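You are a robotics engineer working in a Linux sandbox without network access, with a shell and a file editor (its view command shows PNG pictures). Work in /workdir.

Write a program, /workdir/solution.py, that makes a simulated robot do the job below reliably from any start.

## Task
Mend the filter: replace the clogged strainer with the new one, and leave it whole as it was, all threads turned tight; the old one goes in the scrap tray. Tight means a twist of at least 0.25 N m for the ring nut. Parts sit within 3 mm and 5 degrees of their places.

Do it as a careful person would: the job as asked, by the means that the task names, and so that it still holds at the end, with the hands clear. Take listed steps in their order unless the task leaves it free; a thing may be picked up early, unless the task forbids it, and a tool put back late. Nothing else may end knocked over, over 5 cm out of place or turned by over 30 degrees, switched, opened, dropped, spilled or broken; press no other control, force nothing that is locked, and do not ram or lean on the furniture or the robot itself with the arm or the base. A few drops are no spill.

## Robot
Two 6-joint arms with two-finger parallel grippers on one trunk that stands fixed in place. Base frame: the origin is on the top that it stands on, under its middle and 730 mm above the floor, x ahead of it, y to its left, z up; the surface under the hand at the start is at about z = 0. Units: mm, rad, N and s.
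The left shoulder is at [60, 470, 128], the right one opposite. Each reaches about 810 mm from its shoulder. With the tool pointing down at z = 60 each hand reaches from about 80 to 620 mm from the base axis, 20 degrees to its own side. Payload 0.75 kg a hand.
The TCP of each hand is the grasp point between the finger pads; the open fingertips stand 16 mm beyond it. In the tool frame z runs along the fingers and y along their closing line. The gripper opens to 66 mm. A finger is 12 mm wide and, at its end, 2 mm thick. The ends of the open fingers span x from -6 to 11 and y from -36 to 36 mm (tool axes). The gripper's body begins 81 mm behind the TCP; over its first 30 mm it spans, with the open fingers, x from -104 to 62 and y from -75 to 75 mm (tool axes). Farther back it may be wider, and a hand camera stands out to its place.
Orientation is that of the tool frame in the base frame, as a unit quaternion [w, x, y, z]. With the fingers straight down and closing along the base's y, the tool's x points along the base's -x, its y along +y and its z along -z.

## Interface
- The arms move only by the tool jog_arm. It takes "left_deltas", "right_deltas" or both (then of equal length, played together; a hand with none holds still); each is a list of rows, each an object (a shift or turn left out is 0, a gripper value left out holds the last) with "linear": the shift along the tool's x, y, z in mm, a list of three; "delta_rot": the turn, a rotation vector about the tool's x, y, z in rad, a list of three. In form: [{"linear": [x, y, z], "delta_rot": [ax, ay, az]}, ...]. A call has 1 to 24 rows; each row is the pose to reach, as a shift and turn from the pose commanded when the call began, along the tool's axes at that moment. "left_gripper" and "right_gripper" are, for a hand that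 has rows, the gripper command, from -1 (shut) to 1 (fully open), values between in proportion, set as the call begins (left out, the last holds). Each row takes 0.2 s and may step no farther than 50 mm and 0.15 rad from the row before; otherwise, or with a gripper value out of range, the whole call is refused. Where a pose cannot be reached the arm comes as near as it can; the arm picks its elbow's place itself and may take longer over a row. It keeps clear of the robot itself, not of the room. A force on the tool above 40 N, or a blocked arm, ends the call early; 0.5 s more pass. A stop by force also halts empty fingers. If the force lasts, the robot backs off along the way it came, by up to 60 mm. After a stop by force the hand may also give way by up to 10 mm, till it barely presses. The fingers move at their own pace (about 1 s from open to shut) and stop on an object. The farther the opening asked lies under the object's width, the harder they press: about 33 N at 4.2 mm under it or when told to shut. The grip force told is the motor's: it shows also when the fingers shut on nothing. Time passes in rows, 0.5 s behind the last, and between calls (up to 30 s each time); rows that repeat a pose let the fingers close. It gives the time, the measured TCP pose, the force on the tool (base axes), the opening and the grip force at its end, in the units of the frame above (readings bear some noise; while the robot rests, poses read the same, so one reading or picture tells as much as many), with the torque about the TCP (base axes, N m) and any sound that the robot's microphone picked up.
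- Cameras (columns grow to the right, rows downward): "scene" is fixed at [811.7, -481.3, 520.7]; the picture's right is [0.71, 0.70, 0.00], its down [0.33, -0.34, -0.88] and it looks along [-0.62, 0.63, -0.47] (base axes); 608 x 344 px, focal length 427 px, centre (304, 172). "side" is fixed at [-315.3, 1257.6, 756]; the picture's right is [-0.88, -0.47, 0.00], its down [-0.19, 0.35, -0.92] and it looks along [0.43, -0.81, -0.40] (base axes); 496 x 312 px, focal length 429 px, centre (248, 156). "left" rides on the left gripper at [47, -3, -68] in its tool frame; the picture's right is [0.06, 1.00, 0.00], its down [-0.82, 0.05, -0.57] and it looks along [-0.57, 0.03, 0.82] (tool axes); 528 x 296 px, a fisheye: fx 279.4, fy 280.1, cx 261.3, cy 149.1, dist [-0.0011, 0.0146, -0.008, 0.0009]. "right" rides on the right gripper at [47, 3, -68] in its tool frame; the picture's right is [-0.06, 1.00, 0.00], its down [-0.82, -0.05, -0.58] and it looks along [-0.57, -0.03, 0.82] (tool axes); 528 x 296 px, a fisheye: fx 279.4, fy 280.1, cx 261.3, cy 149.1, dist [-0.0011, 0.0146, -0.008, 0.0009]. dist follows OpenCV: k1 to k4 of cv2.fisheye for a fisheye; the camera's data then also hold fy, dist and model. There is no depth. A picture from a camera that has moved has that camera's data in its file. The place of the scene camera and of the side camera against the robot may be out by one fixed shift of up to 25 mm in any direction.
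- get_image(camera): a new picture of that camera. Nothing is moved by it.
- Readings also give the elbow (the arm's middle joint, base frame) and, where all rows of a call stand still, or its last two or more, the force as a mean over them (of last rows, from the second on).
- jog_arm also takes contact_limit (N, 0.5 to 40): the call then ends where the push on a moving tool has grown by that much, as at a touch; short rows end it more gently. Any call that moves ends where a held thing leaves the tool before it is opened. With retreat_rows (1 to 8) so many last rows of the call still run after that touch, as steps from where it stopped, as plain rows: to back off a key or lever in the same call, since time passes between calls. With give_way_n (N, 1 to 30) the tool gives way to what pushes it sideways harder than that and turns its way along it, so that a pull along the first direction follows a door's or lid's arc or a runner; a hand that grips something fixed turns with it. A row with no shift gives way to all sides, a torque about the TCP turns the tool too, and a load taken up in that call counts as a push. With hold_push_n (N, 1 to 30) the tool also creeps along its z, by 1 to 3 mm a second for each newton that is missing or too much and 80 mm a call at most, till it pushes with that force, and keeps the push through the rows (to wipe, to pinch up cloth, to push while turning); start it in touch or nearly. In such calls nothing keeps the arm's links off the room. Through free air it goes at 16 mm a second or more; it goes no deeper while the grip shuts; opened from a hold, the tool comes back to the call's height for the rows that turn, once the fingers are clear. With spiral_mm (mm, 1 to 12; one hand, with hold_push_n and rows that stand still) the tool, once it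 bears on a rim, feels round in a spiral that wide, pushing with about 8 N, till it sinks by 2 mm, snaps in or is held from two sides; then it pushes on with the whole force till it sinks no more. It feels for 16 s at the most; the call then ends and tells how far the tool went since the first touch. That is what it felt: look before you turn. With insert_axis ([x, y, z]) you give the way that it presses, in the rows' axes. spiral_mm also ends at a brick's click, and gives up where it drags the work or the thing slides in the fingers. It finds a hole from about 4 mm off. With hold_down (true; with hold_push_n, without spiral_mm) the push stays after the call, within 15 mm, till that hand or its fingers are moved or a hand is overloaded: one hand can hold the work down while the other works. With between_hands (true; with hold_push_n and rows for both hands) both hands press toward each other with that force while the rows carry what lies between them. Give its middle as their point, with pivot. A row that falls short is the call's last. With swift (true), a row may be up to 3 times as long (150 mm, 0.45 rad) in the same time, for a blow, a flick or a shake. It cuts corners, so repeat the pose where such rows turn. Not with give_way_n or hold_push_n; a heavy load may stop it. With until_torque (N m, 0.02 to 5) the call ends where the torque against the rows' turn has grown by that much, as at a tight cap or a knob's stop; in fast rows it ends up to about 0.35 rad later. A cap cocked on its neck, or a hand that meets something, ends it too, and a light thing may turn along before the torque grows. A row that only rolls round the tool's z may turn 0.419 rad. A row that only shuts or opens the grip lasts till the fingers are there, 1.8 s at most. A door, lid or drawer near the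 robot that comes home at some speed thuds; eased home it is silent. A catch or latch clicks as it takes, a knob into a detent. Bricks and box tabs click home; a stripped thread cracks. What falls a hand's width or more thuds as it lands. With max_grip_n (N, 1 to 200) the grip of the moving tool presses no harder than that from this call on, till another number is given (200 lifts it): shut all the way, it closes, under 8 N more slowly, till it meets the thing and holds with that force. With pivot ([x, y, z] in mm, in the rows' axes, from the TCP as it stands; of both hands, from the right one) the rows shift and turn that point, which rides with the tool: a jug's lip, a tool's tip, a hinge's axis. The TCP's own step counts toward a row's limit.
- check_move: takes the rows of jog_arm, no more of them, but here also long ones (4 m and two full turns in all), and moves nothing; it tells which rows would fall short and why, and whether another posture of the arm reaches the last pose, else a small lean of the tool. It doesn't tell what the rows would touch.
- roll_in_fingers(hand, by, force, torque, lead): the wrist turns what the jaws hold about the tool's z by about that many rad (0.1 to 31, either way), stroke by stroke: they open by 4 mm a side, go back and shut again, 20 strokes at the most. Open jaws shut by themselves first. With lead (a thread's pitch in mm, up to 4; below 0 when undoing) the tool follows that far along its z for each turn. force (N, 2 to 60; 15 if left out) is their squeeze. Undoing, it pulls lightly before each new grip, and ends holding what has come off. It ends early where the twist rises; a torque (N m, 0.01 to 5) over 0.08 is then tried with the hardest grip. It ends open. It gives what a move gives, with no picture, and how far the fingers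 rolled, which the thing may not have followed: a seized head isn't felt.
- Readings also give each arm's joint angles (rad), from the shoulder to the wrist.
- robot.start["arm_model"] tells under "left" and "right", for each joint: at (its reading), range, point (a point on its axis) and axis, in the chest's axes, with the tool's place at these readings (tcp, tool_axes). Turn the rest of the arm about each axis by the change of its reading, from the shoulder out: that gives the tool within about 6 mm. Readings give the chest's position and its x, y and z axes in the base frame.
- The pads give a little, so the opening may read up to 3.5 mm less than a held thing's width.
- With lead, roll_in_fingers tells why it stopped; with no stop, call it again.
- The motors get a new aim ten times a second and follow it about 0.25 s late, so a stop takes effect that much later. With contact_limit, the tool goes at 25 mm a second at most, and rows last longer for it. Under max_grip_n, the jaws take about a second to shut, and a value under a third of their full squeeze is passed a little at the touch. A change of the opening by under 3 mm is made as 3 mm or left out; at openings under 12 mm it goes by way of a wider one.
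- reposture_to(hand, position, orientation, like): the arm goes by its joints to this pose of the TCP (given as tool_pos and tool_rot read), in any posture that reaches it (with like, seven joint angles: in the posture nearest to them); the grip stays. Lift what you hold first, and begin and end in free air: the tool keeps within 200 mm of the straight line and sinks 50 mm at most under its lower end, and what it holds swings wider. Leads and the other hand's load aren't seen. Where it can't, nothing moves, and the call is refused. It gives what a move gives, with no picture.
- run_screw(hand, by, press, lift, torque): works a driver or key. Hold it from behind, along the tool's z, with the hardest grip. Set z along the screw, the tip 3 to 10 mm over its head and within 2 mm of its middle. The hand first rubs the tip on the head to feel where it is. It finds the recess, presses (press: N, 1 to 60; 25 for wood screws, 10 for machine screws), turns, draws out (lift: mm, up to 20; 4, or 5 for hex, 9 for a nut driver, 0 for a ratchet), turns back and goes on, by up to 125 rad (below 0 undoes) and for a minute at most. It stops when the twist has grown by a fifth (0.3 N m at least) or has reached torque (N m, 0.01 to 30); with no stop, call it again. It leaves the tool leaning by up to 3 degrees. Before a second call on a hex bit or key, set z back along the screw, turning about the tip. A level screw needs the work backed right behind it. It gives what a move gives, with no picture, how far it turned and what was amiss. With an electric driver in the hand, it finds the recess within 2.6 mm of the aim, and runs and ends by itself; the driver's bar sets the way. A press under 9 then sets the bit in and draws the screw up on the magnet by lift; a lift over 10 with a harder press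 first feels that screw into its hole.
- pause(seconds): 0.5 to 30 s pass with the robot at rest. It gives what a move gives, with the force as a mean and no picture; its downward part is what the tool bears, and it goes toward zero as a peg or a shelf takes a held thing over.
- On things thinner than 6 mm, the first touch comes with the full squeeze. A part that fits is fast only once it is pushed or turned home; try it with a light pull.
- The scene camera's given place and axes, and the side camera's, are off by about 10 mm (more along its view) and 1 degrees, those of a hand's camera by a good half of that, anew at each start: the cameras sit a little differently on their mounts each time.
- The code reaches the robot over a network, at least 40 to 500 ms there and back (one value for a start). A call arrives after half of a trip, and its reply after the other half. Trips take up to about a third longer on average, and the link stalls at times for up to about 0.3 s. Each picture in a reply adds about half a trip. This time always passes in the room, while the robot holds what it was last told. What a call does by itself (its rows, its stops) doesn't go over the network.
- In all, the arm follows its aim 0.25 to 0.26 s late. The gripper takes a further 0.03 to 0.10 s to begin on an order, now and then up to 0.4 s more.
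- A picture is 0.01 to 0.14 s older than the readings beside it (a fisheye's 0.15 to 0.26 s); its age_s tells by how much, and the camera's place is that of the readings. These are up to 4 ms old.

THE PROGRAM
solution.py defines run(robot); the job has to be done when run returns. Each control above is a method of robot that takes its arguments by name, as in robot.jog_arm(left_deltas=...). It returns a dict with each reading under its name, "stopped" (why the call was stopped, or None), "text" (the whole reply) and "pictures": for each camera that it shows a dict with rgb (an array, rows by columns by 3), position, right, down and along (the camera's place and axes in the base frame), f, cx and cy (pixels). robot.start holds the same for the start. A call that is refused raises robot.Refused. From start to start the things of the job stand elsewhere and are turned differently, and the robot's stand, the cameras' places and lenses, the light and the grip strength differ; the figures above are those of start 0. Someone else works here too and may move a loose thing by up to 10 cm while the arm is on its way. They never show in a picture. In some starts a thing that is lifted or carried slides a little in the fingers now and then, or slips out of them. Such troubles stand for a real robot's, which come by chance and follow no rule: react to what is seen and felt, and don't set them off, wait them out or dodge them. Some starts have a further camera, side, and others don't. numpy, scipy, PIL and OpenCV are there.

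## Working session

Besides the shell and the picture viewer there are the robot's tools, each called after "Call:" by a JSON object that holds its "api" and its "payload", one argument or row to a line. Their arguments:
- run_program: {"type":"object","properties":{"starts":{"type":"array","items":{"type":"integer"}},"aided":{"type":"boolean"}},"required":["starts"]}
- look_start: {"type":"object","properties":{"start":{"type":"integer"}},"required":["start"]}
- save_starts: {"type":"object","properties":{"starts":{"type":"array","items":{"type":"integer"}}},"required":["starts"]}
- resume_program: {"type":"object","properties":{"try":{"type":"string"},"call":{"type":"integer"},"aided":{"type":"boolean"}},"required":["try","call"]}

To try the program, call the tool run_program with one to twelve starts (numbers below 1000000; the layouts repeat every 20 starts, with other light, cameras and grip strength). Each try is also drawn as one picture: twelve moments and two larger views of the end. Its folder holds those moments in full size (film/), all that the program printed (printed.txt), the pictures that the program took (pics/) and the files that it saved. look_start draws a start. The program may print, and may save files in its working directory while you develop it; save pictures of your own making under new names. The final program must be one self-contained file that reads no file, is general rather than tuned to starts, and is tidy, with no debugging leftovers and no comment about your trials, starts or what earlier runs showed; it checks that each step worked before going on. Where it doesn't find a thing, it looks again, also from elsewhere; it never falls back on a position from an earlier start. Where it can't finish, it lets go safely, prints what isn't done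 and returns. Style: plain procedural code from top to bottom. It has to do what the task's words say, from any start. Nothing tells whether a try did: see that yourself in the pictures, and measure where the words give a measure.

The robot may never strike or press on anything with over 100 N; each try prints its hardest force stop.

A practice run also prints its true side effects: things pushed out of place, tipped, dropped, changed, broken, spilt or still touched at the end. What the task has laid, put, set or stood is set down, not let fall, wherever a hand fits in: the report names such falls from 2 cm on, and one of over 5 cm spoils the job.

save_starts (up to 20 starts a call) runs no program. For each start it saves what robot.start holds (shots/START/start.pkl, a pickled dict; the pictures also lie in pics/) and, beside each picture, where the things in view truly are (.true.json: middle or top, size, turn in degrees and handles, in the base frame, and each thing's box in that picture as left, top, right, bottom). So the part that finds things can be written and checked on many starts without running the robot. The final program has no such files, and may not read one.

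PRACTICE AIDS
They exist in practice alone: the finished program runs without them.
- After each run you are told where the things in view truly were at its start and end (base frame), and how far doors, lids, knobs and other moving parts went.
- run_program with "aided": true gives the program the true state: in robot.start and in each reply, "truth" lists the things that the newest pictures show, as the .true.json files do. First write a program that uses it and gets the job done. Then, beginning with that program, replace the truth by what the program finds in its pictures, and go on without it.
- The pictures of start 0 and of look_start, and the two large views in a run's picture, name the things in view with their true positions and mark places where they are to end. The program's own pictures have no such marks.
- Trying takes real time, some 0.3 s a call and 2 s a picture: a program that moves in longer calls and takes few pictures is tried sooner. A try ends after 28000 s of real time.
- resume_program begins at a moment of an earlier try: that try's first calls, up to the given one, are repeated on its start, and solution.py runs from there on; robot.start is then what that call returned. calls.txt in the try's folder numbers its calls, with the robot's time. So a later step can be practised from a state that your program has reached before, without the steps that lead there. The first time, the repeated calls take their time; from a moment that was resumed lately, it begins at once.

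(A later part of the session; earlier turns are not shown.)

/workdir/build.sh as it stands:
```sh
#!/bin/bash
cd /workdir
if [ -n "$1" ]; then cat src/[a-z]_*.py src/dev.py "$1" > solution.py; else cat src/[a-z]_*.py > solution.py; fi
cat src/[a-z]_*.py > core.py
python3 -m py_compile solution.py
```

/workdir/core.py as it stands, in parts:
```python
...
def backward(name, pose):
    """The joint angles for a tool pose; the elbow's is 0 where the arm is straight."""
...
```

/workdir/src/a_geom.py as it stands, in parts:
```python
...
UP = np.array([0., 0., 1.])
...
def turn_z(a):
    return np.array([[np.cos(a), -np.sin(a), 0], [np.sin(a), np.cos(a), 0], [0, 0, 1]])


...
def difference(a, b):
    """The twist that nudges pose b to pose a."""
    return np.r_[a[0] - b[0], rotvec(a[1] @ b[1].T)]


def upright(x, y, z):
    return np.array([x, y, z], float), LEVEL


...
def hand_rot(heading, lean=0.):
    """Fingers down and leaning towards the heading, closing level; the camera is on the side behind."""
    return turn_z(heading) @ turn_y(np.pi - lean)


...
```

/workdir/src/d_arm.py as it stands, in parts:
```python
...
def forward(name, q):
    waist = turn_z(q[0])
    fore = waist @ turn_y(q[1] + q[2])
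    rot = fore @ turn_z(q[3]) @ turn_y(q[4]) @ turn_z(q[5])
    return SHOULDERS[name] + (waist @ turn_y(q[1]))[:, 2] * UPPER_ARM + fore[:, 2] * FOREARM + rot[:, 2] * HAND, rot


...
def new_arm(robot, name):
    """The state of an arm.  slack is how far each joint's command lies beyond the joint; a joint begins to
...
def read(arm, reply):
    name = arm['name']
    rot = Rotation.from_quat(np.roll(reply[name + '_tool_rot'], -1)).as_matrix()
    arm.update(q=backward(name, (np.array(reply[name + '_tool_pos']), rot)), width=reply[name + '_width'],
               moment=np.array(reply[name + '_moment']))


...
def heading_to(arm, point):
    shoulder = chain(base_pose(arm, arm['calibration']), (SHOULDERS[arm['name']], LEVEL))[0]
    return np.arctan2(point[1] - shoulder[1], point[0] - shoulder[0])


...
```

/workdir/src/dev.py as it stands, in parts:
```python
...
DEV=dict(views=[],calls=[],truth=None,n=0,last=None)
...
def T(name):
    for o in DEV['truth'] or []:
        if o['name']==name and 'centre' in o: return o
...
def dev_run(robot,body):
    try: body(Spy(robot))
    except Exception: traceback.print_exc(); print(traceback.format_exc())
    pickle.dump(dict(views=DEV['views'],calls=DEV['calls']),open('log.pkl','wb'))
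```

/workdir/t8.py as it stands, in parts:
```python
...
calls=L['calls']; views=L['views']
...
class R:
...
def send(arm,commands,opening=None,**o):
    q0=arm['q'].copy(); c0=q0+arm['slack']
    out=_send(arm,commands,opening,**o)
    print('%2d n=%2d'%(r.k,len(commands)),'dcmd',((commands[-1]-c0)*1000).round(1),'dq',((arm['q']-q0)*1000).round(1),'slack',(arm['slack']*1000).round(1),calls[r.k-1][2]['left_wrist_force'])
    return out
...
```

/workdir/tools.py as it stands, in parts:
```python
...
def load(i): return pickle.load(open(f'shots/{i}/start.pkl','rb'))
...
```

```bash
cd /workdir && cat >> t8.py <<'EOF'
EOF
python3 - <<'EOF'
import re
s=open('/workdir/t8.py').read()
s=s.replace("calls[r.k-1][2]['left_wrist_force'])","'tau',tau(arm,calls[r.k-1][2]))")
s=s.replace("r=R();","""def tau(arm,c):
    q=arm['q']; P=s.forward('left',q); J=np.stack([s.difference(s.forward('left',q+d),P)/1e-6 for d in np.eye(6)*1e-6],1); J[:3]/=1000
    return -J.T@np.r_[c['left_wrist_force'],c['left_moment']]*[1,1,1,10,10,10]
r=R();""")
open('/workdir/t8.py','w').write(s)
EOF
python3 t8.py 2>&1 | grep "dcmd" | cut -c1-260
```

```text
 1 n=21 dcmd [-574.2 -942.8 1099.1   -0.7 -168.9 -923.4] dq [-584.1 -945.3 1099.9    8.5 -175.9 -926.7] slack [   9.9    2.5   -0.8   -9.3    6.9    3.3] tau [  -0.9   -0.3   -0.8   -6.5   -2.3    0.4]
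 2 n=15 dcmd [ -73.5   87.3  -33.2   -0.1  -70.0  890.5] dq [ -72.0   85.2  -33.2    0.8  -66.5  891.6] slack [  -1.5    2.1    0.1   -0.9   -3.5   -1.1] tau [   0.2   -1.2   -3.2    1.8  -18.2    0.0]
 3 n= 1 dcmd [   2.7   -7.4    5.6    0.9    4.6   -3.3] dq [   0.0    0.1   -0.4    0.0    0.4    0.0] slack [   1.2   -5.3    6.1   -0.0    0.8   -4.4] tau [   0.0    0.1    0.9    1.3    8.0    0.0]
 5 n= 7 dcmd [   0.0    0.1   -0.4    0.0    0.4    0.0] dq [  -1.3    0.8   -0.8    3.6    1.9   -0.9] slack [   2.5   -6.0    6.4   -3.6   -0.8   -3.6] tau [   0.1    0.3    0.8    1.3    6.2   -0.1]
 6 n=12 dcmd [  25.2    2.8  180.0  -51.2 -240.5  753.2] dq [  26.0   -3.8  179.0  -53.6 -232.0  746.6] slack [   1.7    0.7    7.4   -1.2   -9.3    3.1] tau [  -0.1    0.9    1.6   -0.6    6.2    0.3]
 7 n= 1 dcmd [  -2.3   -5.9   -4.4    2.8    5.6   -4.5] dq [  -0.4   -0.2    0.1    1.7    4.3   -0.6] slack [  -0.3   -5.1    3.0   -0.1   -7.9   -0.8] tau [  -0.1   -1.0   -1.6   -0.1   -6.3   -0.0]
 9 n= 7 dcmd [  -0.4   -0.2    0.1    1.7    4.3   -0.6] dq [   0.3   -0.2    0.3    2.1    0.1   -2.6] slack [  -1.0   -5.0    2.8   -0.5   -3.7    1.2] tau [  -0.5    0.7    2.6   -0.6   15.6   -0.1]
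10 n=22 dcmd [  -4.6  112.8  -40.4    0.0   -7.5 -1394.4] dq [  -5.0  101.3  -35.1   -0.2   -5.6 -1390.9] slack [  -0.5    6.4   -2.6   -0.3   -5.6   -2.3] tau [  -0.2   -0.3   -2.0   -0.3  -15.0    0.0]
11 n= 1 dcmd [   2.0   -8.2    4.9    1.8    4.5    3.1] dq [  -1.0    0.3   -0.5    2.8    0.2    0.6] slack [   2.5   -2.0    2.8   -1.3   -1.4    0.1] tau [   0.3    0.5    1.3    2.0    8.6   -0.0]
13 n=12 dcmd [   4.8  103.2  -54.1   -3.1  -43.2  704.7] dq [   5.7   95.6  -49.1   -3.8  -36.6  700.9] slack [   1.6    5.6   -2.2   -0.6   -8.0    4.0] tau [   0.7   -0.5   -3.0    0.8  -24.3   -0.1]
14 n= 2 dcmd [  -6.2   -0.6    0.3    0.8   -2.0   -0.1] dq [  -2.5    0.4   -0.7    0.8   -1.6    0.1] slack [  -2.1    4.6   -1.2   -0.6   -8.4    3.8] tau [   0.2   -0.6   -3.0    1.1  -23.7    0.6]
15 n= 1 dcmd [   2.0   -6.9    3.8    2.9    5.5   -3.1] dq [   0.1   -0.8    1.3    0.0   -0.5    1.8] slack [  -0.2   -1.4    1.2    2.2   -2.4   -1.1] tau [   0.1   -0.4   -1.5    1.1   -8.8   -0.1]
17 n= 3 dcmd [  -3.1  129.4 -177.5    3.9   55.1   -6.3] dq [  -0.1  118.1 -160.1    0.2   41.9   -2.0] slack [  -3.2    9.9  -16.3    6.0   10.8   -5.4] tau [   0.1   -1.6   -4.3    0.5  -28.0    0.1]
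18 n= 2 dcmd [  -1.0    4.2  -14.0    0.8    8.8   -2.8] dq [  -0.8    3.9  -15.5    0.9    9.8   -1.4] slack [  -3.4   10.2  -14.7    5.8    9.9   -6.8] tau [  -0.1   -1.7   -4.4   -0.7  -29.0   -0.1]
19 n= 2 dcmd [  -0.2    0.3   12.6   -0.1  -16.1   -1.4] dq [   0.5    3.1    0.3   -0.9   -1.6    0.7] slack [  -4.1    7.3   -2.4    6.6   -4.6   -8.9] tau [   0.1    0.3   -1.6    1.0  -17.7   -0.2]
20 n= 2 dcmd [  -0.7  -16.5    1.2    0.7    0.6   -2.1] dq [  -1.1    0.9   -0.9    4.4   -0.2  -10.4] slack [  -3.8  -10.0   -0.3    3.0   -3.8   -0.6] tau [  -0.2    0.5    1.3    0.9    6.9    0.1]
21 n= 2 dcmd [   0.3   -3.7    2.2   -7.2   14.6   14.0] dq [  -0.8    1.1   -2.6   -3.2   13.6   15.3] slack [  -2.7  -14.8    4.5   -1.1   -2.7   -1.9] tau [  -0.1   -1.0    0.1   -1.0    8.3    0.3]
22 n= 2 dcmd [   5.8   -4.8    4.8   -0.5  -22.3   -9.1] dq [   1.8   -2.3    6.9   -1.3  -20.7   -4.7] slack [   1.3  -17.2    2.4   -0.2   -4.3   -6.3] tau [   0.4   -1.5   -0.8    0.4    1.9   -0.5]
23 n= 1 dcmd [  -1.4   13.1   -7.5    2.1    2.9    3.3] dq [  -0.0    1.1   -2.2    0.9   -0.7   -0.1] slack [  -0.1   -5.2   -2.9    1.0   -0.8   -2.9] tau [   0.3   -0.9   -1.6    2.0   -8.1    0.4]
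25 n= 3 dcmd [  -0.2  153.5 -264.5    0.2  125.2   -3.9] dq [  -0.9  143.5 -260.7    3.9  123.3   -3.5] slack [   0.6    4.8   -6.7   -2.6    1.1   -3.3] tau [   0.2   -2.4   -4.7   -0.3  -35.5   -0.3]
26 n= 2 dcmd [   0.7  -26.9   15.9   -3.6  -10.7    6.0] dq [  -0.3    2.6   -9.7   -1.8    6.2   -0.7] slack [   1.7  -24.7   18.9   -4.4  -15.8    3.4] tau [   0.1    1.6    3.9    0.2   30.8    0.2]
27 n= 2 dcmd [   1.3   -6.3   14.7   -1.8   -8.4    2.7] dq [   0.2    1.0   10.2    0.1   -6.7    0.6] slack [   2.9  -32.0   23.4   -6.3  -17.4    5.5] tau [  -0.4    1.0    3.6   -2.0   32.2    0.2]
28 n= 2 dcmd [   0.9   -7.3    4.5   -1.9   -1.7    2.1] dq [  -0.3   -2.0    2.0    0.9   -1.8   -0.3] slack [   4.1  -37.2   25.9   -9.1  -17.3    7.9] tau [   0.1    0.2    3.5    0.1   36.8   -0.2]
29 n= 2 dcmd [   1.2   -5.3    2.5   -2.8    0.2    2.4] dq [   2.7   -6.9    3.7  -10.7    2.7    2.3] slack [   2.7  -35.5   24.7   -1.2  -19.8    8.0] tau [   0.7    0.7    4.2    2.5   39.5   -0.1]
30 n= 2 dcmd [  -5.7   34.8  -22.7   13.8   -2.5    0.1] dq [  -0.8    5.7  -15.9   12.2   -6.1    5.7] slack [  -2.3   -6.5   17.8    0.4  -16.2    2.4] tau [  -0.4   -1.1   -3.0   -0.8  -25.5    0.3]
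31 n= 1 dcmd [   2.8  -14.0    2.7   -0.9    6.6    0.9] dq [   0.4   -1.1    4.3    1.0   -0.6    0.5] slack [   0.1  -19.3   16.2   -1.4   -9.1    2.8] tau [   0.3    0.0    0.5    2.2    6.6   -0.1]
33 n= 3 dcmd [  -3.3   13.5   90.1   -5.9  -73.1   -8.8] dq [  -0.3   -3.7   96.2   -4.2  -74.6   -5.7] slack [  -2.8   -2.1   10.1   -3.2   -7.6   -0.3] tau [  -0.4    1.8    2.0   -1.9    8.7   -0.6]
34 n= 2 dcmd [  -1.2    3.2  -22.7   -1.0   16.8   -0.5] dq [  -2.7    2.0  -18.0   -0.0   15.9   -3.4] slack [  -1.4   -0.9    5.5   -4.2   -6.7    2.5] tau [  -0.0   -2.1   -4.7   -2.0  -34.9   -0.4]
35 n= 2 dcmd [   5.5    1.2    0.3   -1.0  -14.3    6.5] dq [   0.6    4.0   -3.8   -2.1  -14.3    8.2] slack [   3.6   -3.8    9.5   -3.1   -6.7    0.8] tau [  -0.0    2.0    2.8   -0.3   16.3   -0.2]
36 n= 2 dcmd [   0.9  -33.8   11.1    4.8   11.2   -8.8] dq [   0.7   -3.3    1.3    3.0   14.3   -4.3] slack [   3.7  -34.3   19.3   -1.3   -9.8   -3.6] tau [  -0.4   -0.2    3.6    0.7   39.6    0.1]
37 n= 2 dcmd [   0.2    0.4    2.7   -4.2  -10.1   -1.0] dq [   0.1   -0.7   -0.5   -0.0    1.0   -4.4] slack [   3.8  -33.2   22.4   -5.5  -20.9   -0.2] tau [  -0.1   -1.7   -0.2   -1.3    8.4   -0.5]
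38 n= 2 dcmd [   0.0   30.3    3.1   -1.9   -8.8    6.8] dq [   0.6   -2.1   17.3   -2.0  -24.9    1.5] slack [   3.3   -0.8    8.3   -5.3   -4.8    5.0] tau [   0.0    1.8    2.1   -0.3    9.6    0.2]
39 n= 1 dcmd [  -2.6  -18.4   -2.9    2.2   -0.5   -4.3] dq [   0.8    0.7   -1.2   -2.7    1.5    0.9] slack [  -0.2  -19.9    6.6   -0.4   -6.8   -0.2] tau [  -0.1   -1.1    0.0   -1.6    8.0   -0.4]
41 n= 2 dcmd [  -2.4   24.1   23.0    2.7  -23.7    4.6] dq [  -0.7    0.5   23.2    1.6  -27.1    4.8] slack [  -1.9    3.7    6.5    0.6   -3.4   -0.4] tau [  -0.5    4.4    3.7    0.2   11.3    0.1]
42 n= 2 dcmd [  -0.5    7.8  -11.9    1.0    6.0   -6.5] dq [  -0.2    6.7  -12.3    0.1   10.0   -0.5] slack [  -2.2    4.8    6.9    1.5   -7.4   -6.4] tau [   0.5    0.2   -3.2    2.5  -31.2   -0.2]
43 n= 2 dcmd [  -0.3    1.1   12.5    0.9   -7.0   -3.1] dq [  -0.1    1.1   -1.7    0.0    0.5   -2.8] slack [  -2.4    4.7   21.1    2.4  -14.8   -6.7] tau [   0.0    6.2    4.7    1.6   13.2   -0.7]
44 n= 2 dcmd [  -0.2   -0.0   10.0    0.9   -6.6   -0.3] dq [   0.1   -8.5   15.3   -0.4  -20.2   -1.0] slack [  -2.8   13.2   15.8    3.6   -1.2   -6.1] tau [   0.3    7.8    6.9    3.2   22.8   -0.8]
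45 n= 2 dcmd [  -0.4    8.5  -15.0    1.3   14.5    0.7] dq [  -0.7    8.5  -14.9    3.9   21.5   -3.4] slack [  -2.4   13.2   15.8    1.0   -8.2   -1.9] tau [   0.0    3.5   -0.8    1.4  -25.5   -0.3]
46 n= 2 dcmd [   0.4    0.0   12.4   -6.9   -7.9    5.2] dq [  -0.3   -1.1    2.0    0.9   -2.7   -0.3] slack [  -1.8   14.3   26.2   -6.7  -13.5    3.5] tau [  -0.1    9.2    7.2    0.9   20.5   -0.4]
47 n= 1 dcmd [   2.4  -20.7   -7.7    5.4    4.8   -6.8] dq [   0.3    1.1   -2.3   -0.9    3.0    0.3] slack [   0.4   -7.4   20.7   -0.5  -11.7   -3.5] tau [   0.2    1.5    1.2    1.7    4.5    0.1]
50 n=24 dcmd [   0.2   -0.3    9.5   -4.6   -5.8 -1772.4] dq [  -4.4   -6.9   12.4   -5.3   -9.2 -1758.9] slack [   5.0   -0.8   17.8    0.1   -8.3  -17.0] tau [  -0.1    5.7    6.0    0.7   26.5   -1.3]
51 n=16 dcmd [   0.1   -0.1    3.5   -0.9   -2.7 -843.5] dq [  11.3   -5.7   10.3    0.9   -6.4 -854.4] slack [  -6.1    4.8   11.0   -1.7   -4.7   -6.1] tau [  -0.8    5.7    4.9   -2.6   16.1   -0.7]
52 n= 2 dcmd [  -6.5   17.5  -18.6    4.8   10.9   -0.5] dq [  -0.6    5.8  -10.6    1.3    9.1    0.3] slack [ -12.0   16.4    2.9    1.9   -2.8   -6.9] tau [  -0.5    2.6   -2.0   -0.8  -30.8   -0.1]
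53 n= 2 dcmd [  -5.8    6.4   -1.3    0.2   -5.7   -0.8] dq [   0.0    2.5   -4.6    0.0    2.1   -0.1] slack [ -17.8   20.3    6.2    2.1  -10.7   -7.6] tau [  -0.4    4.9   -0.4    0.5  -28.8   -0.8]
54 n= 2 dcmd [  -5.9    3.9   10.3    0.2   -4.2   -0.7] dq [  -1.5   -0.5    1.1    6.3   -1.6   -3.3] slack [ -22.2   24.7   15.4   -3.9  -13.2   -5.0] tau [  -1.4    7.5    2.5   -1.4  -14.1   -0.6]
55 n= 2 dcmd [  -4.4    4.4    2.2   -6.0   -2.6    6.3] dq [   0.4    2.5   -4.6   -2.3    3.7    0.5] slack [ -26.9   26.6   22.2   -7.7  -19.4    0.9] tau [  -1.7    8.1    1.1   -3.6  -28.4   -0.3]
56 n= 2 dcmd [  -4.7    1.9    6.8   -3.7   -6.2    2.2] dq [  -0.1    0.4   -0.7   -0.0    0.3   -0.1] slack [ -31.6   28.1   29.7  -11.4  -26.0    3.2] tau [  -2.1   11.6    5.6   -3.5   -6.4   -1.1]
57 n= 1 dcmd [  32.2  -21.4  -20.6    7.2   21.7   -6.8] dq [   0.9    1.4   -3.1   -2.7    5.3   -0.5] slack [  -0.2    5.3   12.2   -1.5   -9.6   -3.1] tau [  -0.2    4.6    2.9    0.2    3.9   -0.5]
59 n=24 dcmd [  -2.4    0.5    2.8   -0.2   -2.6 1160.4] dq [  11.2    3.6   -6.3    1.5   -0.4 1141.5] slack [ -13.9    2.2   21.4   -3.3  -11.9   15.7] tau [  -1.3    3.7    2.7   -2.8    5.2    0.7]
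60 n=24 dcmd [  -2.6   19.1    3.7   -0.5   -5.6 2450.7] dq [ -33.5    0.4   -0.3   -5.7   -4.0 2442.1] slack [  17.0   20.9   25.3    1.9  -13.4   24.3] tau [   1.4   10.0    6.5    2.7    9.6    2.2]
61 n=24 dcmd [  -1.7    0.7    2.3   -5.0   -3.5 1574.9] dq [   7.3   -3.6    6.2    2.7   -2.2 1561.4] slack [   8.0   25.2   21.4   -5.8  -14.7   37.8] tau [  -0.0    9.3    4.6    0.4   -5.4    2.9]
62 n= 6 dcmd [  -0.1    0.0    0.1   -0.0   -0.1   54.3] dq [   1.3    1.0   -1.8   -1.2    0.8   58.6] slack [   6.7   24.2   23.3   -4.6  -15.7   33.5] tau [   0.4    9.6    4.8    1.1   -5.1    2.5]
63 n= 2 dcmd [  11.5    0.8   10.1    5.2   -6.1   34.8] dq [   0.8   -1.8    3.9   -0.1   -4.3   27.7] slack [  17.3   26.9   29.5    0.7  -17.4   40.6] tau [   0.9   11.4    7.5    0.2    8.0    3.9]
64 n= 2 dcmd [   7.3    2.6    6.1    1.6   -1.7    7.1] dq [  -0.0   -6.3   11.9    0.9  -12.5   10.5] slack [  24.6   35.8   23.7    1.5   -6.7   37.2] tau [   1.3   11.6    6.6    2.4   -3.2    2.9]
65 n= 2 dcmd [   7.3    9.0  -13.5    0.8   10.9  -13.2] dq [   0.6    1.1   -2.3   -1.3    2.8    2.5] slack [  31.4   43.7   12.5    3.6    1.4   21.5] tau [   2.2    9.3    2.4    3.5  -25.0    1.9]
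66 n= 2 dcmd [   6.7    7.8   -3.4    2.1    7.9   -5.9] dq [  -0.9    8.3  -15.9    1.0   18.9    0.3] slack [  39.0   43.2   25.0    4.7   -9.5   15.2] tau [   3.1   10.5    2.7    6.2  -26.6    1.1]
67 n= 2 dcmd [   7.6   -0.5   16.0    1.1  -13.2   -6.3] dq [   0.9    0.7   -0.9   -2.9    0.5    1.6] slack [  45.7   42.0   42.0    8.6  -23.2    7.3] tau [   3.2   14.3    6.8    6.4   -9.5    0.9]
68 n= 1 dcmd [ -37.5  -17.8  -17.7  -11.4   14.4   24.8] dq [   0.0   -1.0    1.2    0.1    0.0    8.3] slack [   8.1   25.2   23.1   -2.9   -8.8   23.9] tau [   0.6    8.9    4.1    0.9   -6.1    1.7]
```

```bash
cd /workdir && cat runs/004_start1/solution.py | head -80; cat runs/004_start1/printed.txt | head -120 | cut -c1-250
```

```text
import numpy as np, pickle, cv2
from scipy.spatial.transform import Rotation as Rot
def quat(q): return Rot.from_quat([q[1],q[2],q[3],q[0]]).as_matrix()
DOWN=np.array([[-1.,0,0],[0,1,0],[0,0,-1]])
def rv(v): return Rot.from_rotvec(v).as_matrix()
def Rz(a): return rv([0,0,a])
def Ry(a): return rv([0,a,0])
SH={'left':np.array([60,470,128.]),'right':np.array([60,-470,128.])}
def orient(h,p,tilt,roll=0):
    az=np.arctan2(p[1]-SH[h][1],p[0]-SH[h][0])
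    return Rz(az)@Ry(-np.radians(tilt))@DOWN@Rz(np.radians(roll))
def stretch(h,p,R): return np.linalg.norm(np.array(p)-200*R[:,2]-SH[h])
UP,FORE,HAND=305.94,300.,199.7
def fk(h,q):
    A=Rz(q[0]); E=A@Ry(q[2]); R=E@Rz(q[3])@Ry(q[4])@Rz(q[5])
    return SH[h]+A@Ry(q[1])[:,2]*UP+E[:,2]*FORE+R[:,2]*HAND,R
def ik(h,p,R):
    w=p-HAND*R[:,2]-SH[h]; az=np.arctan2(w[1],w[0]); d=min(np.linalg.norm(w),UP+FORE-1e-3); a=np.arctan2(np.hypot(w[0],w[1]),w[2])
    q1=a-np.arccos((UP**2+d*d-FORE**2)/(2*UP*d)); q2=a+np.arccos((FORE**2+d*d-UP**2)/(2*FORE*d))
    return np.r_[az,q1,q2,Rot.from_matrix((Rz(az)@Ry(q2)).T@R).as_euler('ZYZ')]
LOG=[]
def run(robot):
    s=robot.start
    cmd={h:[np.array(s[h+'_tool_pos']),quat(s[h+'_tool_rot'])] for h in('left','right')}
    def log(tag,h,r): LOG.append((tag,h,{k:v for k,v in r.items() if k not in('truth','pictures')},list(cmd[h])))
    def move(h,p,R,step=25,tag='move',still=0,**kw):
        p=np.array(p,float)
        p0,R0=cmd[h]
        d=R0.T@(p-p0); w=Rot.from_matrix(R0.T@R).as_rotvec()
        n=int(max(1,np.ceil(np.linalg.norm(d)/step),np.ceil(np.linalg.norm(w)/0.14)))
        rows=[{'linear':list(d*min(k,n)/n),'delta_rot':list(w*min(k,n)/n)} for k in range(1,n+1+still)]
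        r=robot.jog_arm(**{h+'_deltas':rows},**kw)
        cmd[h]=[p,R]; log(tag,h,r)
        return r
    def wait(h,ts):
        for t in ts: log('pause',h,robot.pause(seconds=t))
    h='left'; p=np.array([330,150,150.]); R=orient(h,p,20)
    r=robot.reposture_to(hand=h,position=list(p),orientation=list(np.roll(Rot.from_matrix(R).as_quat(),1))); cmd[h]=[p,R]; log('repost',h,r); print(r['text'][:200])
    wait(h,[.5,.5,1,1,2,2,4,4])
    u=p-SH[h]; u[2]=0; u/=np.linalg.norm(u); v=np.array([-u[1],u[0],0]); z=np.array([0,0,1.])
    for name,d in(('up',30*z),('down',-30*z),('out',20*u),('in',-20*u),('side',20*v)):
        p=p+d; move(h,p,R,tag=name); wait(h,[.5,1,2,4,8])
    for name,d in(('u+',u),('u-',-u),('v+',v),('z-',-2*z),('z+',2*z)):
        for k in range(5): p=p+d; move(h,p,R,tag=name)
    print(robot.check_move(left_deltas=[{'linear':[0,0,1]}]))
    p=np.array([430,190,50.]); move(h,p+[0,0,80],R); R=orient(h,p,0); move(h,p,R); wait(h,[4])
    r=move(h,p-[0,0,40],R,step=4,tag='touch',contact_limit=5); print(r['text']); wait(h,[.5,1,2])
    cmd[h]=[np.array(r[h+'_tool_pos']),R]
    move(h,cmd[h][0]+[0,0,20],R,tag='up'); wait(h,[8,8])
    r=move(h,*cmd[h],tag='hold',still=12,hold_push_n=6); print(r['text'][:300]); wait(h,[.5,1,2])
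    cmd[h]=[np.array(r[h+'_tool_pos']),R]
    move(h,cmd[h][0]+[0,0,20],R,tag='up'); wait(h,[8,8])
    pickle.dump(LOG,open('log.pkl','wb'))
clock: 1.9
left_tool_pos: [328.6, 149.6, 139.0]
left_tool_rot: [0.143, 0.414, 0.896, -0.067]
left_wrist_force: [6.1, -8.3, 1.7]
left_moment: [0.18, 0.21, 0.04]
left_width: 66.1
left_grip_force: 0.1
le
{'stopped': None, 'text': 'every row is in reach', 'every row is in reach': '', 'truth': [{'name': 'strainer', 'centre': [368.0, -5.0, 40.0], 'size': [30.0, 30.0, 55.0], 'yaw': -143.0, 'tilt': 0, 'foot_top_z': [12.0, 67.0]}, {'name': 'swirl cap', 'ce
clock: 146.7
left_tool_pos: [426.0, 192.0, 38.8]
left_tool_rot: [-0.011, 0.321, 0.947, 0.003]
left_wrist_force: [-4.6, 2.4, -3.2]
left_moment: [-0.13, -0.21, -0.04]
left_width: 66.1
left_grip_force: 0.0
left_joint angles: [0.649, 0.485, 0.0, 1.524, 0.002, 1.157, -0.007]
left_elbow: [213.0, 353.9, 365.9]
right_tool_pos: [338.3, -243.9, 266.6]
right_tool_rot: [-0.007, -0.002, 1.0, -0.003]
right_wrist_force: [0.1, 0.3, -0.6]
right_moment: [-0.02, -0.05, -0.01]
right_width: 66.1
right_grip_force: 0.1
right_joint angles: [0.679, 0.016, 0.0, 1.422, 0.005, 1.717, 0.675]
right_elbow: [109.7, -430.1, 427.0]
left joints allow a turn about the tool's z of: [2.967, -2.967]
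chest position: [0.1, -0.1, 128.2]
chest axes: [[1.0, 0.0, 0.0], [0.0, 1.0, 0.0], [0.0, 0.0, 1.0]]
stopped in row 4 (left hand): the force on the tool changed by as much as was asked; the commanded pose now lies on the row's line, as far along as the tool got
clock: 173.1
left_tool_pos: [429.3, 190.0, 34.1]
left_tool_rot: [-0.002, 0.322, 0.947, 0.002]
left_wrist_force: [-0.2, -1.0, 7.2]
left_mean force: [2.27, -1.73, 3.9]
left_moment: [-0.1, -0.3, 0.01]
left_width: 66.1
left_grip_force: 0.1
left_joint angles: [0.649, 0.492, 0.0, 1.529, -0.002, 1.126, -0.
```

```bash
cd /workdir && cat > t9.py <<'EOF'
import pickle,numpy as np
from core import *
np.set_printoptions(formatter={'float':lambda x:'%6.1f'%x},linewidth=220)
L=pickle.load(open('runs/004_start1/log.pkl','rb'))
for tag,h,r,cmd in L:
    rot=Rotation.from_quat(np.roll(r[h+'_tool_rot'],-1)).as_matrix(); q=backward(h,(np.array(r[h+'_tool_pos']),rot)); qc=backward(h,cmd)
    if tag=='repost': q0=q; j0=np.array(r[h+'_joint angles'])
    j=np.array(r[h+'_joint angles'])-j0
    print('%6s %6.1f'%(tag,r['clock']),'err',np.array(r[h+'_tool_pos'])-cmd[0],'q',(q-q0)*1000,'slack',(qc-q)*1000,'j',j[[0,1,3,4,5,6]]*1000,np.array(r[h+'_wrist_force']))
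EOF
python3 t9.py
```

```text
repost    1.9 err [  -1.4   -0.4  -11.0] q [   0.0    0.0    0.0    0.0    0.0    0.0] slack [   3.5  -25.9    0.8   -1.0   -6.6    8.3] j [   0.0    0.0    0.0    0.0    0.0    0.0] [   6.1   -8.3    1.7]
 pause    3.0 err [  -1.4   -0.3  -11.1] q [   0.2   -0.1    0.5   -0.1   -0.4    0.2] slack [   3.4  -25.8    0.3   -0.9   -6.3    8.1] j [   0.0    0.0    2.0    0.0   -1.0    0.0] [   7.2   -8.8    0.9]
 pause    4.1 err [  -1.5   -0.2  -11.0] q [   0.1   -0.7    0.8   -0.1   -0.2    0.2] slack [   3.4  -25.3   -0.0   -0.9   -6.5    8.1] j [   0.0    0.0    2.0    0.0   -1.0    0.0] [   6.0   -8.1    1.1]
 pause    5.7 err [  -1.5    0.0  -11.0] q [  -0.5   -0.7    0.7    2.4    0.8   -1.6] slack [   4.0  -25.2    0.1   -3.4   -7.5    9.9] j [   0.0   -2.0    2.0    0.0   -1.0    0.0] [   6.2   -7.8    1.0]
 pause    7.2 err [  -1.6    0.1  -11.0] q [  -0.5   -1.1    1.3    2.4    0.7   -1.7] slack [   4.1  -24.8   -0.4   -3.4   -7.4   10.0] j [   0.0   -2.0    4.0    0.0   -1.0    0.0] [   5.5   -7.6    0.0]
 pause    9.8 err [  -1.5    0.2  -10.7] q [  -0.6   -2.4    2.2    3.5   -0.7   -2.3] slack [   4.2  -23.5   -1.4   -4.5   -5.9   10.6] j [  -1.0   -4.0    4.0    0.0   -3.0    0.0] [   4.4   -6.4    0.0]
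 pause   12.4 err [  -1.5    0.4  -10.6] q [  -0.2   -3.0    2.6    3.4   -0.5   -1.9] slack [   3.8  -22.9   -1.8   -4.4   -6.1   10.1] j [  -1.0   -4.0    4.0    0.0   -3.0    0.0] [   4.1   -5.4   -0.4]
 pause   17.0 err [  -1.6    0.6  -10.3] q [  -0.1   -4.0    2.8    3.3    0.3   -1.7] slack [   3.7  -21.9   -1.9   -4.3   -7.0   10.0] j [  -1.0   -5.0    6.0    0.0   -3.0    0.0] [   4.1   -4.5    0.3]
 pause   21.6 err [  -1.6    0.6   -9.9] q [   0.9   -4.9    2.6    0.7    0.5    0.6] slack [   2.6  -21.1   -1.8   -1.7   -7.1    7.7] j [  -1.0   -5.0    6.0    0.0   -3.0    0.0] [   2.7   -3.1   -0.9]
    up   22.6 err [  -2.0    1.0  -15.6] q [   0.8  -24.2  -59.9    0.6   91.3    2.5] slack [   2.7  -26.4  -12.8   -1.5    0.3    5.8] j [  -1.0  -26.0  -57.0    0.0   88.0    0.0] [   0.4    0.2   -5.3]
 pause   23.7 err [  -2.0    1.1  -14.9] q [   1.0  -25.0  -61.3    0.5   93.5    2.7] slack [   2.6  -25.6  -11.4   -1.5   -1.9    5.6] j [  -1.0  -26.0  -59.0    0.0   89.0    0.0] [   1.0   -1.3   -4.7]
 pause   25.3 err [  -2.1    1.0  -14.4] q [   0.1  -26.3  -61.0    1.8   92.7    1.3] slack [   3.4  -24.3  -11.7   -2.8   -1.2    7.0] j [  -1.0  -26.0  -59.0    0.0   89.0    0.0] [   1.7   -0.9   -4.8]
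 pause   27.8 err [  -1.8    0.8  -13.5] q [   0.7  -27.3  -62.4    0.9   92.6   -0.4] slack [   2.8  -23.3  -10.3   -1.9   -1.1    8.7] j [  -1.0  -28.0  -61.0    0.0   91.0    0.0] [   1.3   -2.5   -5.0]
 pause   32.4 err [  -1.5    0.6  -12.3] q [   0.6  -28.3  -64.9    1.8   94.0   -0.0] slack [   3.0  -22.3   -7.8   -2.8   -2.4    8.3] j [  -1.0  -30.0  -63.0    0.0   91.0    0.0] [   1.3   -2.1   -2.5]
 pause   41.0 err [  -1.3    0.8  -10.6] q [   1.9  -31.1  -66.7    0.2   96.0    1.9] slack [   1.6  -19.5   -6.0   -1.2   -4.5    6.4] j [  -1.0  -32.0  -64.0   -1.0   93.0    0.0] [   1.5   -2.6   -1.9]
  down   42.0 err [  -1.4    0.7   -1.5] q [   0.8  -22.2   -1.5    2.2    4.8    0.7] slack [   2.7   -3.7    2.3   -3.2  -11.5    7.6] j [  -1.0  -23.0    2.0   -1.0    0.0   -2.0] [   0.8   -1.4    4.9]
 pause   43.1 err [  -1.4    0.8   -1.8] q [   1.0  -22.2   -0.5    2.2    3.8    0.9] slack [   2.5   -3.8    1.3   -3.1  -10.5    7.4] j [  -1.0  -23.0    2.0   -1.0   -1.0   -2.0] [   0.2   -0.3    4.8]
 pause   44.6 err [  -1.3    1.1   -2.1] q [   1.8  -22.4    0.8    1.9    2.7    1.8] slack [   1.8   -3.5    0.0   -2.8   -9.4    6.5] j [  -1.0  -23.0    4.0   -1.0   -1.0   -2.0] [   0.0   -0.4    3.8]
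 pause   47.2 err [  -1.4    1.2   -2.8] q [   2.2  -21.2    1.4    0.6    2.7    2.8] slack [   1.3   -4.7   -0.6   -1.6   -9.4    5.5] j [  -3.0  -23.0    4.0   -1.0   -1.0   -2.0] [  -1.1    0.2    3.3]
 pause   51.8 err [  -1.4    1.4   -3.6] q [   2.6  -20.9    3.8    0.5   -0.0    3.2] slack [   1.0   -5.1   -3.0   -1.5   -6.6    5.1] j [  -3.0  -21.0    6.0   -1.0   -3.0   -2.0] [  -0.6    0.0    2.1]
 pause   60.4 err [  -1.3    1.8   -4.5] q [   3.0  -19.4    4.5    1.5    0.4    3.2] slack [   0.6   -6.6   -3.6   -2.5   -7.1    5.1] j [  -3.0  -21.0    7.0    0.0   -3.0   -2.0] [  -0.4    0.8    1.4]
   out   61.2 err [  -3.2    3.8   -6.5] q [   3.0   37.4  -60.5    0.4   10.4    3.7] slack [   0.5   -0.7  -17.3   -1.4   -1.0    4.6] j [  -3.0   37.0  -59.0   -1.0    7.0   -2.0] [  -7.3    6.6   -3.4]
 pause   62.3 err [  -2.7    2.9   -6.5] q [   2.5   40.6  -64.6    0.7   11.3    3.0] slack [   1.1   -3.9  -13.2   -1.6   -2.0    5.2] j [  -3.0   40.0  -63.0   -1.0    7.0   -2.0] [  -6.6    7.6   -2.9]
 pause   63.8 err [  -2.5    2.7   -6.3] q [   2.5   41.3  -66.2    0.6   12.2    3.1] slack [   1.0   -4.6  -11.7   -1.6   -2.9    5.2] j [  -3.0   40.0  -63.0   -1.0    9.0   -2.0] [  -4.9    6.4   -2.0]
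 pause   66.4 err [  -2.3    2.5   -6.1] q [   2.6   41.9  -67.8    0.6   13.1    3.2] slack [   0.9   -5.2  -10.1   -1.6   -3.8    5.1] j [  -3.0   40.0  -64.0   -1.0    9.0   -2.0] [  -5.4    4.6   -1.8]
 pause   71.0 err [  -2.1    2.4   -6.0] q [   2.4   41.5  -67.2    1.7   11.2    2.5] slack [   1.1   -4.8  -10.6   -2.7   -1.8    5.8] j [  -3.0   42.0  -66.0   -1.0    9.0   -2.0] [  -3.8    3.6   -1.2]
 pause   79.6 err [  -1.8    2.2   -5.9] q [   2.7   42.5  -68.8    1.6   11.8    2.8] slack [   0.9   -5.8   -9.0   -2.6   -2.4    5.5] j [  -3.0   44.0  -68.0   -1.0   11.0   -2.0] [  -1.2    2.1   -0.9]
    in   80.4 err [  -0.2    0.6  -11.0] q [   3.3    0.6   -1.0    1.1    1.5    1.9] slack [   0.2  -26.6    1.8   -2.1   -8.2    6.3] j [  -3.0    0.0    2.0   -1.0   -3.0   -2.0] [   6.4   -8.3    1.2]
 pause   81.4 err [  -0.5    0.9  -11.0] q [   2.8   -1.8    2.5    2.2   -1.6    1.8] slack [   0.7  -24.2   -1.6   -3.2   -5.0    6.5] j [  -3.0   -2.0    4.0   -1.0   -3.0   -2.0] [   6.7   -7.7    0.0]
 pause   83.0 err [  -0.6    1.1  -11.0] q [   3.0   -2.5    3.3    2.1   -1.8    1.9] slack [   0.6  -23.5   -2.5   -3.1   -4.9    6.3] j [  -3.0   -2.0    6.0   -1.0   -3.0   -2.0] [   7.6   -8.0   -0.2]
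 pause   85.6 err [  -0.8    1.5  -11.0] q [   3.3   -3.8    5.0    2.0   -2.1    2.3] slack [   0.3  -22.1   -4.2   -3.0   -4.5    6.0] j [  -3.0   -4.0    6.0   -1.0   -5.0   -2.0] [   5.4   -7.3    0.7]
 pause   90.2 err [  -1.0    1.7  -10.8] q [   3.2   -4.9    5.6    2.0   -1.7    2.2] slack [   0.4  -21.0   -4.8   -3.0   -5.0    6.1] j [  -3.0   -5.0    7.0   -1.0   -5.0   -2.0] [   4.8   -5.4   -0.3]
 pause   98.8 err [  -1.2    1.8  -10.1] q [   3.9   -6.7    5.6   -0.5   -0.7    4.2] slack [  -0.4  -19.2   -4.8   -0.5   -6.0    4.1] j [  -3.0   -7.0    9.0   -1.0   -5.0   -2.0] [   3.4   -4.4    0.1]
  side   99.5 err [  -1.9    2.0  -10.1] q [  57.9   -7.4    6.7  -18.5   -1.7   66.7] slack [   2.6  -16.7   -8.1   -7.0   -3.9   10.0] j [ -59.0   -7.0    9.0   21.0   -5.0  -66.0] [   2.2   -3.8   -0.7]
 pause  100.8 err [  -2.0    1.8  -10.0] q [  58.4   -7.7    6.9  -21.0   -2.3   68.3] slack [   2.2  -16.5   -8.2   -4.5   -3.3    8.4] j [ -59.0   -7.0    9.0   21.0   -5.0  -68.0] [   1.7   -1.9   -1.3]
 pause  102.4 err [  -2.0    1.8   -9.9] q [  58.4   -7.8    6.7  -21.0   -2.0   68.3] slack [   2.2  -16.4   -8.0   -4.5   -3.6    8.4] j [ -59.0   -9.0    9.0   21.0   -5.0  -68.0] [   1.7   -2.6   -1.8]
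 pause  104.9 err [  -1.9    1.8   -9.7] q [  58.6   -7.8    5.9  -21.0   -1.3   68.5] slack [   2.0  -16.4   -7.3   -4.4   -4.3    8.2] j [ -59.0   -9.0    9.0   23.0   -5.0  -68.0] [   0.7   -2.7   -1.8]
 pause  109.5 err [  -1.6    1.4   -9.4] q [  58.0   -7.5    5.0  -19.9   -2.4   67.4] slack [   2.6  -16.6   -6.3   -5.6   -3.2    9.3] j [ -59.0   -9.0    9.0   23.0   -5.0  -68.0] [   1.9   -1.8   -0.8]
 pause  118.1 err [  -1.5    1.4   -9.0] q [  58.8   -9.1    6.1  -21.6   -4.5   69.1] slack [   1.7  -15.1   -7.4   -3.9   -1.1    7.6] j [ -59.0  -11.0    7.0   23.0   -7.0  -68.0] [   1.2   -1.4   -0.4]
    u+  118.9 err [  -2.1    2.2   -8.9] q [  58.8   -9.2    5.8  -21.6   -4.1   69.1] slack [   1.6  -11.9  -11.0   -3.8   -0.7    7.4] j [ -59.0  -11.0    7.0   23.0   -7.0  -68.0] [  -1.6    1.2   -1.5]
    u+  119.7 err [  -2.7    3.0   -8.6] q [  59.2   -9.5    5.2  -21.8   -3.2   69.5] slack [   1.0   -8.4  -14.2   -3.6   -1.0    6.8] j [ -59.0  -11.0    7.0   23.0   -5.0  -68.0] [  -4.3    3.2   -2.7]
    u+  120.5 err [  -2.9    3.3   -7.8] q [  58.7   -9.3    2.5  -20.6   -2.6   68.4] slack [   1.4   -5.5  -15.4   -4.6   -0.9    7.7] j [ -59.0  -11.0    6.0   23.0   -5.0  -68.0] [  -5.3    5.2   -3.8]
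    u+  121.2 err [  -3.2    3.4   -6.6] q [  58.8   -9.6   -0.7  -22.2   -1.9   70.1] slack [   1.1   -2.1  -16.1   -2.9   -0.8    5.7] j [ -59.0  -11.0    2.0   23.0   -5.0  -68.0] [  -5.5    6.7   -3.0]
    u+  122.0 err [  -2.9    3.5   -6.7] q [  59.5   -6.2   -4.5  -22.5   -1.4   70.9] slack [   0.3   -2.3  -16.1   -2.6   -0.5    4.7] j [ -59.0   -7.0   -3.0   23.0   -5.0  -68.0] [  -7.0    6.0   -2.5]
    u-  122.8 err [  -2.1    2.5   -6.7] q [  59.3   -5.1   -5.9  -22.4   -1.2   70.7] slack [   0.6   -6.6  -10.9   -2.8   -1.5    5.1] j [ -59.0   -5.0   -3.0   23.0   -5.0  -68.0] [  -6.2    5.2   -3.1]
    u-  123.6 err [  -1.3    1.7   -6.7] q [  59.5   -4.9   -6.2  -22.5   -1.1   71.0] slack [   0.5   -9.9   -6.7   -2.8   -2.3    5.1] j [ -59.0   -5.0   -5.0   23.0   -5.0  -68.0] [  -0.3   -0.5   -1.2]
    u-  124.4 err [  -0.8    0.9   -6.7] q [  59.3   -5.1   -5.9  -22.4   -1.2   70.7] slack [   0.9  -12.8   -3.1   -2.9   -3.0    5.6] j [ -59.0   -5.0   -3.0   23.0   -5.0  -68.0] [   2.6   -2.6    0.8]
    u-  125.2 err [  -0.4    0.3   -7.4] q [  59.2   -4.1   -5.1  -23.1   -0.8   70.1] slack [   1.2  -16.9   -0.1   -2.3   -4.1    6.4] j [ -59.0   -5.0   -3.0   23.0   -5.0  -68.0] [   5.1   -5.7    1.7]
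    u-  125.9 err [   0.0   -0.3   -7.7] q [  58.2   -4.3   -4.0  -20.4   -1.0   67.8] slack [   2.4  -19.8    2.7   -5.1   -4.6    8.9] j [ -59.0   -5.0   -1.0   23.0   -5.0  -68.0] [   6.1   -5.6    1.7]
    v+  126.7 err [  -1.0   -0.7   -7.9] q [  58.4   -5.1   -2.4  -21.0   -2.0   71.0] slack [   5.0  -18.9    0.8   -5.7   -3.4    9.1] j [ -59.0   -5.0    0.0   23.0   -5.0  -72.0] [   4.2   -5.5    1.0]
    v+  127.5 err [  -1.1   -0.6   -8.1] q [  62.2   -5.8   -0.6  -24.9   -3.7   76.7] slack [   4.0  -18.0   -1.2   -3.0   -1.6    6.8] j [ -62.0   -5.0    0.0   23.0   -5.0  -75.0] [   3.3   -4.9    1.6]
    v+  128.3 err [  -1.0   -0.3   -8.1] q [  64.8   -5.5   -1.1  -23.6   -2.7   78.6] slack [   4.3  -18.1   -0.9   -5.5   -2.5    8.3] j [ -66.0   -5.0    0.0   25.0   -5.0  -79.0] [   4.6   -5.8    1.5]
    v+  129.1 err [  -1.0    0.0   -8.1] q [  68.2   -6.2   -0.2  -25.0   -2.8   82.7] slack [   3.8  -17.1   -2.1   -5.4   -2.3    7.7] j [ -68.0   -5.0    0.0   26.0   -5.0  -82.0] [   4.7   -4.8    0.9]
    v+  129.9 err [  -1.2   -0.1   -8.1] q [  70.4   -6.1   -0.4  -25.9   -2.7   85.3] slack [   4.4  -17.1   -2.2   -5.7   -2.2    8.5] j [ -71.0   -7.0    0.0   26.0   -5.0  -86.0] [   4.6   -5.7    1.0]
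    z-  130.7 err [  -1.4    0.3   -7.0] q [  70.7   -6.4    3.2  -26.1   -6.0   85.8] slack [   4.0  -14.7   -1.3   -5.7   -5.5    8.2] j [ -71.0   -7.0    4.0   28.0   -8.0  -87.0] [   3.4   -5.1    1.8]
    z-  131.4 err [  -0.9   -0.1   -5.3] q [  70.6   -5.1    3.0  -25.2   -9.0   85.3] slack [   4.2  -14.0    3.5   -6.7   -9.1    9.0] j [ -71.0   -7.0    7.0   28.0  -15.0  -87.0] [   2.8   -3.4    3.5]
    z-  132.2 err [  -1.1    0.1   -4.7] q [  71.2   -5.8    9.4  -27.0  -17.2   86.9] slack [   3.6  -11.3    1.5   -5.1   -7.4    7.6] j [ -71.0   -7.0   11.0   28.0  -21.0  -87.0] [   3.5   -2.7    2.8]
    z-  133.0 err [  -1.4    0.5   -4.4] q [  71.4   -5.5   15.1  -27.2  -23.1   87.3] slack [   3.4   -9.5    0.3   -5.0   -8.0    7.5] j [ -73.0   -7.0   18.0   28.0  -26.0  -87.0] [   2.9   -2.7    4.3]
    z-  133.8 err [  -1.1    0.2   -2.7] q [  70.7   -5.9   17.5  -25.4  -29.2   86.7] slack [   4.1   -6.9    2.3   -7.0   -8.5    8.4] j [ -73.0   -7.0   19.0   28.0  -31.0  -89.0] [   0.7   -1.4    5.8]
    z+  134.6 err [  -1.1    0.7   -5.0] q [  72.0   -5.6   17.7  -26.6  -27.5   87.7] slack [   2.8   -9.4   -2.3   -5.6   -3.6    7.1] j [ -73.0   -7.0   19.0   28.0  -31.0  -89.0] [   1.4   -2.2    2.7]
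    z+  135.3 err [  -1.7    0.9   -7.5] q [  70.9   -4.6   17.2  -25.6  -23.6   86.1] slack [   3.9  -12.5   -6.2   -6.5   -1.0    8.4] j [ -73.0   -7.0   19.0   28.0  -28.0  -89.0] [  -2.8    2.3   -2.1]
    z+  136.1 err [  -2.4    1.5   -9.5] q [  71.6   -5.4   17.4  -28.0  -19.1   89.8] slack [   3.2  -13.7  -10.9   -3.9    1.1    4.5] j [ -73.0   -7.0   19.0   28.0  -22.0  -89.0] [  -0.9    1.1   -3.2]
    z+  136.9 err [  -2.9    2.0  -11.1] q [  71.7   -4.7   13.6  -28.0   -9.6   88.8] slack [   3.1  -16.5  -11.6   -3.7   -2.0    5.2] j [ -73.0   -7.0   18.0   28.0  -15.0  -89.0] [  -2.0    3.7   -4.8]
    z+  137.8 err [  -2.7    2.1  -11.9] q [  72.3   -5.8   10.7  -28.1   -5.6   89.4] slack [   2.5  -17.4  -13.3   -3.4    0.6    4.4] j [ -73.0   -7.0   13.0   28.0   -8.0  -89.0] [  -2.1    3.0   -4.7]
  move  139.3 err [  -4.8    2.5   -7.8] q [ 259.4  145.5 -132.5 -104.4   -7.3  309.8] slack [   4.1   -4.1  -16.0   -7.8   -3.6   11.4] j [-260.0  145.0 -131.0  105.0  -10.0 -311.0] [  -8.2    5.9   -1.6]
  move  140.8 err [  -3.0    2.6   -4.4] q [ 226.8  427.7 -331.4   -2.3  231.1   15.8] slack [  -1.1   -0.0  -16.0    1.4    5.9   -7.5] j [-228.0  427.0 -330.0    4.0  227.0  -17.0] [ -10.6    7.6    2.0]
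 pause  145.3 err [  -2.9    2.2   -4.4] q [ 226.2  428.7 -333.0   -2.4  231.8   13.3] slack [  -0.6   -1.0  -14.4    1.4    5.2   -5.0] j [-226.0  427.0 -331.0    4.0  229.0  -12.0] [  -7.4    4.9    2.4]
 touch  146.7 err [  -4.0    2.0   28.8] q [ 224.5  443.7 -333.5   -2.4  229.8   13.4] slack [   1.2   43.7   31.7    1.4  -98.2   -5.2] j [-225.0  443.0 -331.0    4.0  227.0  -14.0] [  -4.6    2.4   -3.2]
 pause  147.8 err [  -4.1    2.3   29.0] q [ 225.1  443.8 -334.4   -3.1  232.5   12.5] slack [   0.6   43.7   32.5    2.1 -100.8   -4.2] j [-225.0  443.0 -331.0    4.0  229.0  -12.0] [  -2.5    2.1   -2.6]
 pause  149.4 err [  -3.9    2.3   29.2] q [ 225.4  444.0 -335.4   -3.1  233.4   12.8] slack [   0.3   43.5   33.6    2.1 -101.7   -4.5] j [-226.0  443.0 -333.0    4.0  229.0  -12.0] [  -2.1   -0.5   -3.4]
 pause  151.9 err [  -3.9    1.9   29.8] q [ 224.7  443.9 -337.4   -3.1  235.5   12.1] slack [   1.0   43.6   35.6    2.1 -103.8   -3.8] j [-226.0  443.0 -333.0    4.0  231.0  -12.0] [  -1.5    0.2   -2.2]
    up  152.7 err [  -1.4    1.3   -6.2] q [ 225.4  429.2 -358.8   -3.7  286.1   13.0] slack [  -1.5  -26.8   21.8    2.7  -34.2   -6.4] j [-226.0  429.0 -358.0    5.0  285.0  -12.0] [   1.2   -0.2   -7.0]
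 pause  161.3 err [   0.0    1.2   -2.3] q [ 225.7  425.8 -367.3   -0.3  294.8   13.9] slack [  -1.8  -23.4   30.2   -0.7  -42.9   -7.4] j [-226.0  426.0 -366.0    0.0  292.0  -12.0] [  -1.4    1.1   -6.0]
 pause  169.9 err [   0.5    0.3   -0.3] q [ 224.3  423.8 -371.2    1.0  297.0   12.0] slack [  -0.4  -21.4   34.2   -2.0  -45.1   -5.5] j [-226.0  422.0 -370.0    0.0  293.0  -10.0] [   0.7    0.2   -2.6]
  hold  173.1 err [   3.3   -2.0  -24.7] q [ 223.7  451.4 -329.4    1.8  200.4   12.8] slack [   0.2  -48.9   -7.6   -2.8   51.5   -6.3] j [-225.0  450.0 -326.0    0.0  196.0  -10.0] [  -0.2   -1.0    7.2]
 pause  174.2 err [   3.1   -2.0  -24.9] q [ 223.4  451.2 -328.4    1.8  199.5   12.5] slack [   0.5  -48.8   -8.7   -2.8   52.4   -6.0] j [-225.0  450.0 -326.0    0.0  196.0  -10.0] [   0.1   -0.9    6.9]
 pause  175.7 err [   2.9   -1.8  -25.4] q [ 223.5  451.1 -326.3    1.8  197.6   12.6] slack [   0.4  -48.6  -10.7   -2.8   54.3   -6.1] j [-225.0  450.0 -326.0    0.0  196.0  -10.0] [   0.8    0.1    6.5]
 pause  178.3 err [   2.5   -1.8  -25.8] q [ 223.3  451.9 -326.2    1.1  198.6   12.7] slack [   0.6  -49.4  -10.9   -2.1   53.3   -6.1] j [-223.0  452.0 -324.0    0.0  196.0  -10.0] [  -0.2   -1.3    5.2]
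    up  179.1 err [  -4.9    3.3  -18.0] q [ 223.0  453.8 -340.4    1.7  246.8   10.3] slack [   1.8  -33.3   -9.8   -2.7    0.1   -2.9] j [-223.0  452.0 -337.0    0.0  241.0  -12.0] [  -1.2    0.1   -5.7]
 pause  187.7 err [  -3.7    2.3  -14.8] q [ 223.4  448.5 -343.3    0.3  246.2   11.3] slack [   1.4  -28.0   -6.9   -1.3    0.8   -3.9] j [-223.0  448.0 -342.0    0.0  243.0  -10.0] [   0.9   -0.2   -4.1]
 pause  196.2 err [  -3.1    2.1  -13.1] q [ 223.3  445.6 -344.6    1.7  246.7   10.6] slack [   1.5  -25.1   -5.6   -2.7    0.3   -3.2] j [-223.0  445.0 -344.0    0.0  245.0  -10.0] [   1.7   -1.2   -2.5]
```

```bash
cd /workdir && cat > x2.py <<'EOF'
def body(robot):
    name='left'; F=np.array([375,20,0.]); arm=new_arm(robot,name); arm['base']=upright(*-F)
    hd=heading_to(arm,np.zeros(3)); u=turn_z(hd)[:,0]
    goal=(F-u*80+140*UP,hand_rot(hd))
    r=robot.reposture_to(hand=name,position=goal[0].tolist(),orientation=np.roll(Rotation.from_matrix(goal[1]).as_quat(),1).tolist())
    read(arm,r); c=backward(name,goal); arm['slack']=c-arm['q']; q0=arm['q'].copy(); j0=np.array(r['left_joint angles']); c0=c.copy()
    np.set_printoptions(formatter={'float':lambda x:'%6.1f'%x})
    def step(d,n=1):
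        nonlocal c
        c=c+d; send(arm,[c]*n); r=DEV['last']
        print('cmd',(c-c0)*1000,'q',(arm['q']-q0)*1000,'j',((np.array(r['left_joint angles'])-j0)[[0,1,3,4,5,6]]*1000*[-1,1,1,-1,1,-1]),np.array(r['left_wrist_force']),np.array(r['left_moment'])*100)
    print('slack',arm['slack']*1000)
    for j,s in((5,.003),(4,.003),(3,.003),(2,.004),(1,.004),(0,.002)):
        print('joint',j)
        for d in [1]*7+[-1]*14+[1]*7: step(np.eye(6)[j]*s*d)
def run(robot): dev_run(robot,body)
EOF
sed -i "s/extra=\[l for l in out\['text'\].split('\\\\n') if not l.startswith/extra=[l for l in out['text'].split('\\\\n') if l.strip() and not l.startswith/" src/dev.py && grep -n "extra=" src/dev.py && ./build.sh x2.py
```

```text
13:            extra=[l for l in out['text'].split('\n') if l.strip() and not l.startswith(('left','right','clock','chest','taken'))]
```

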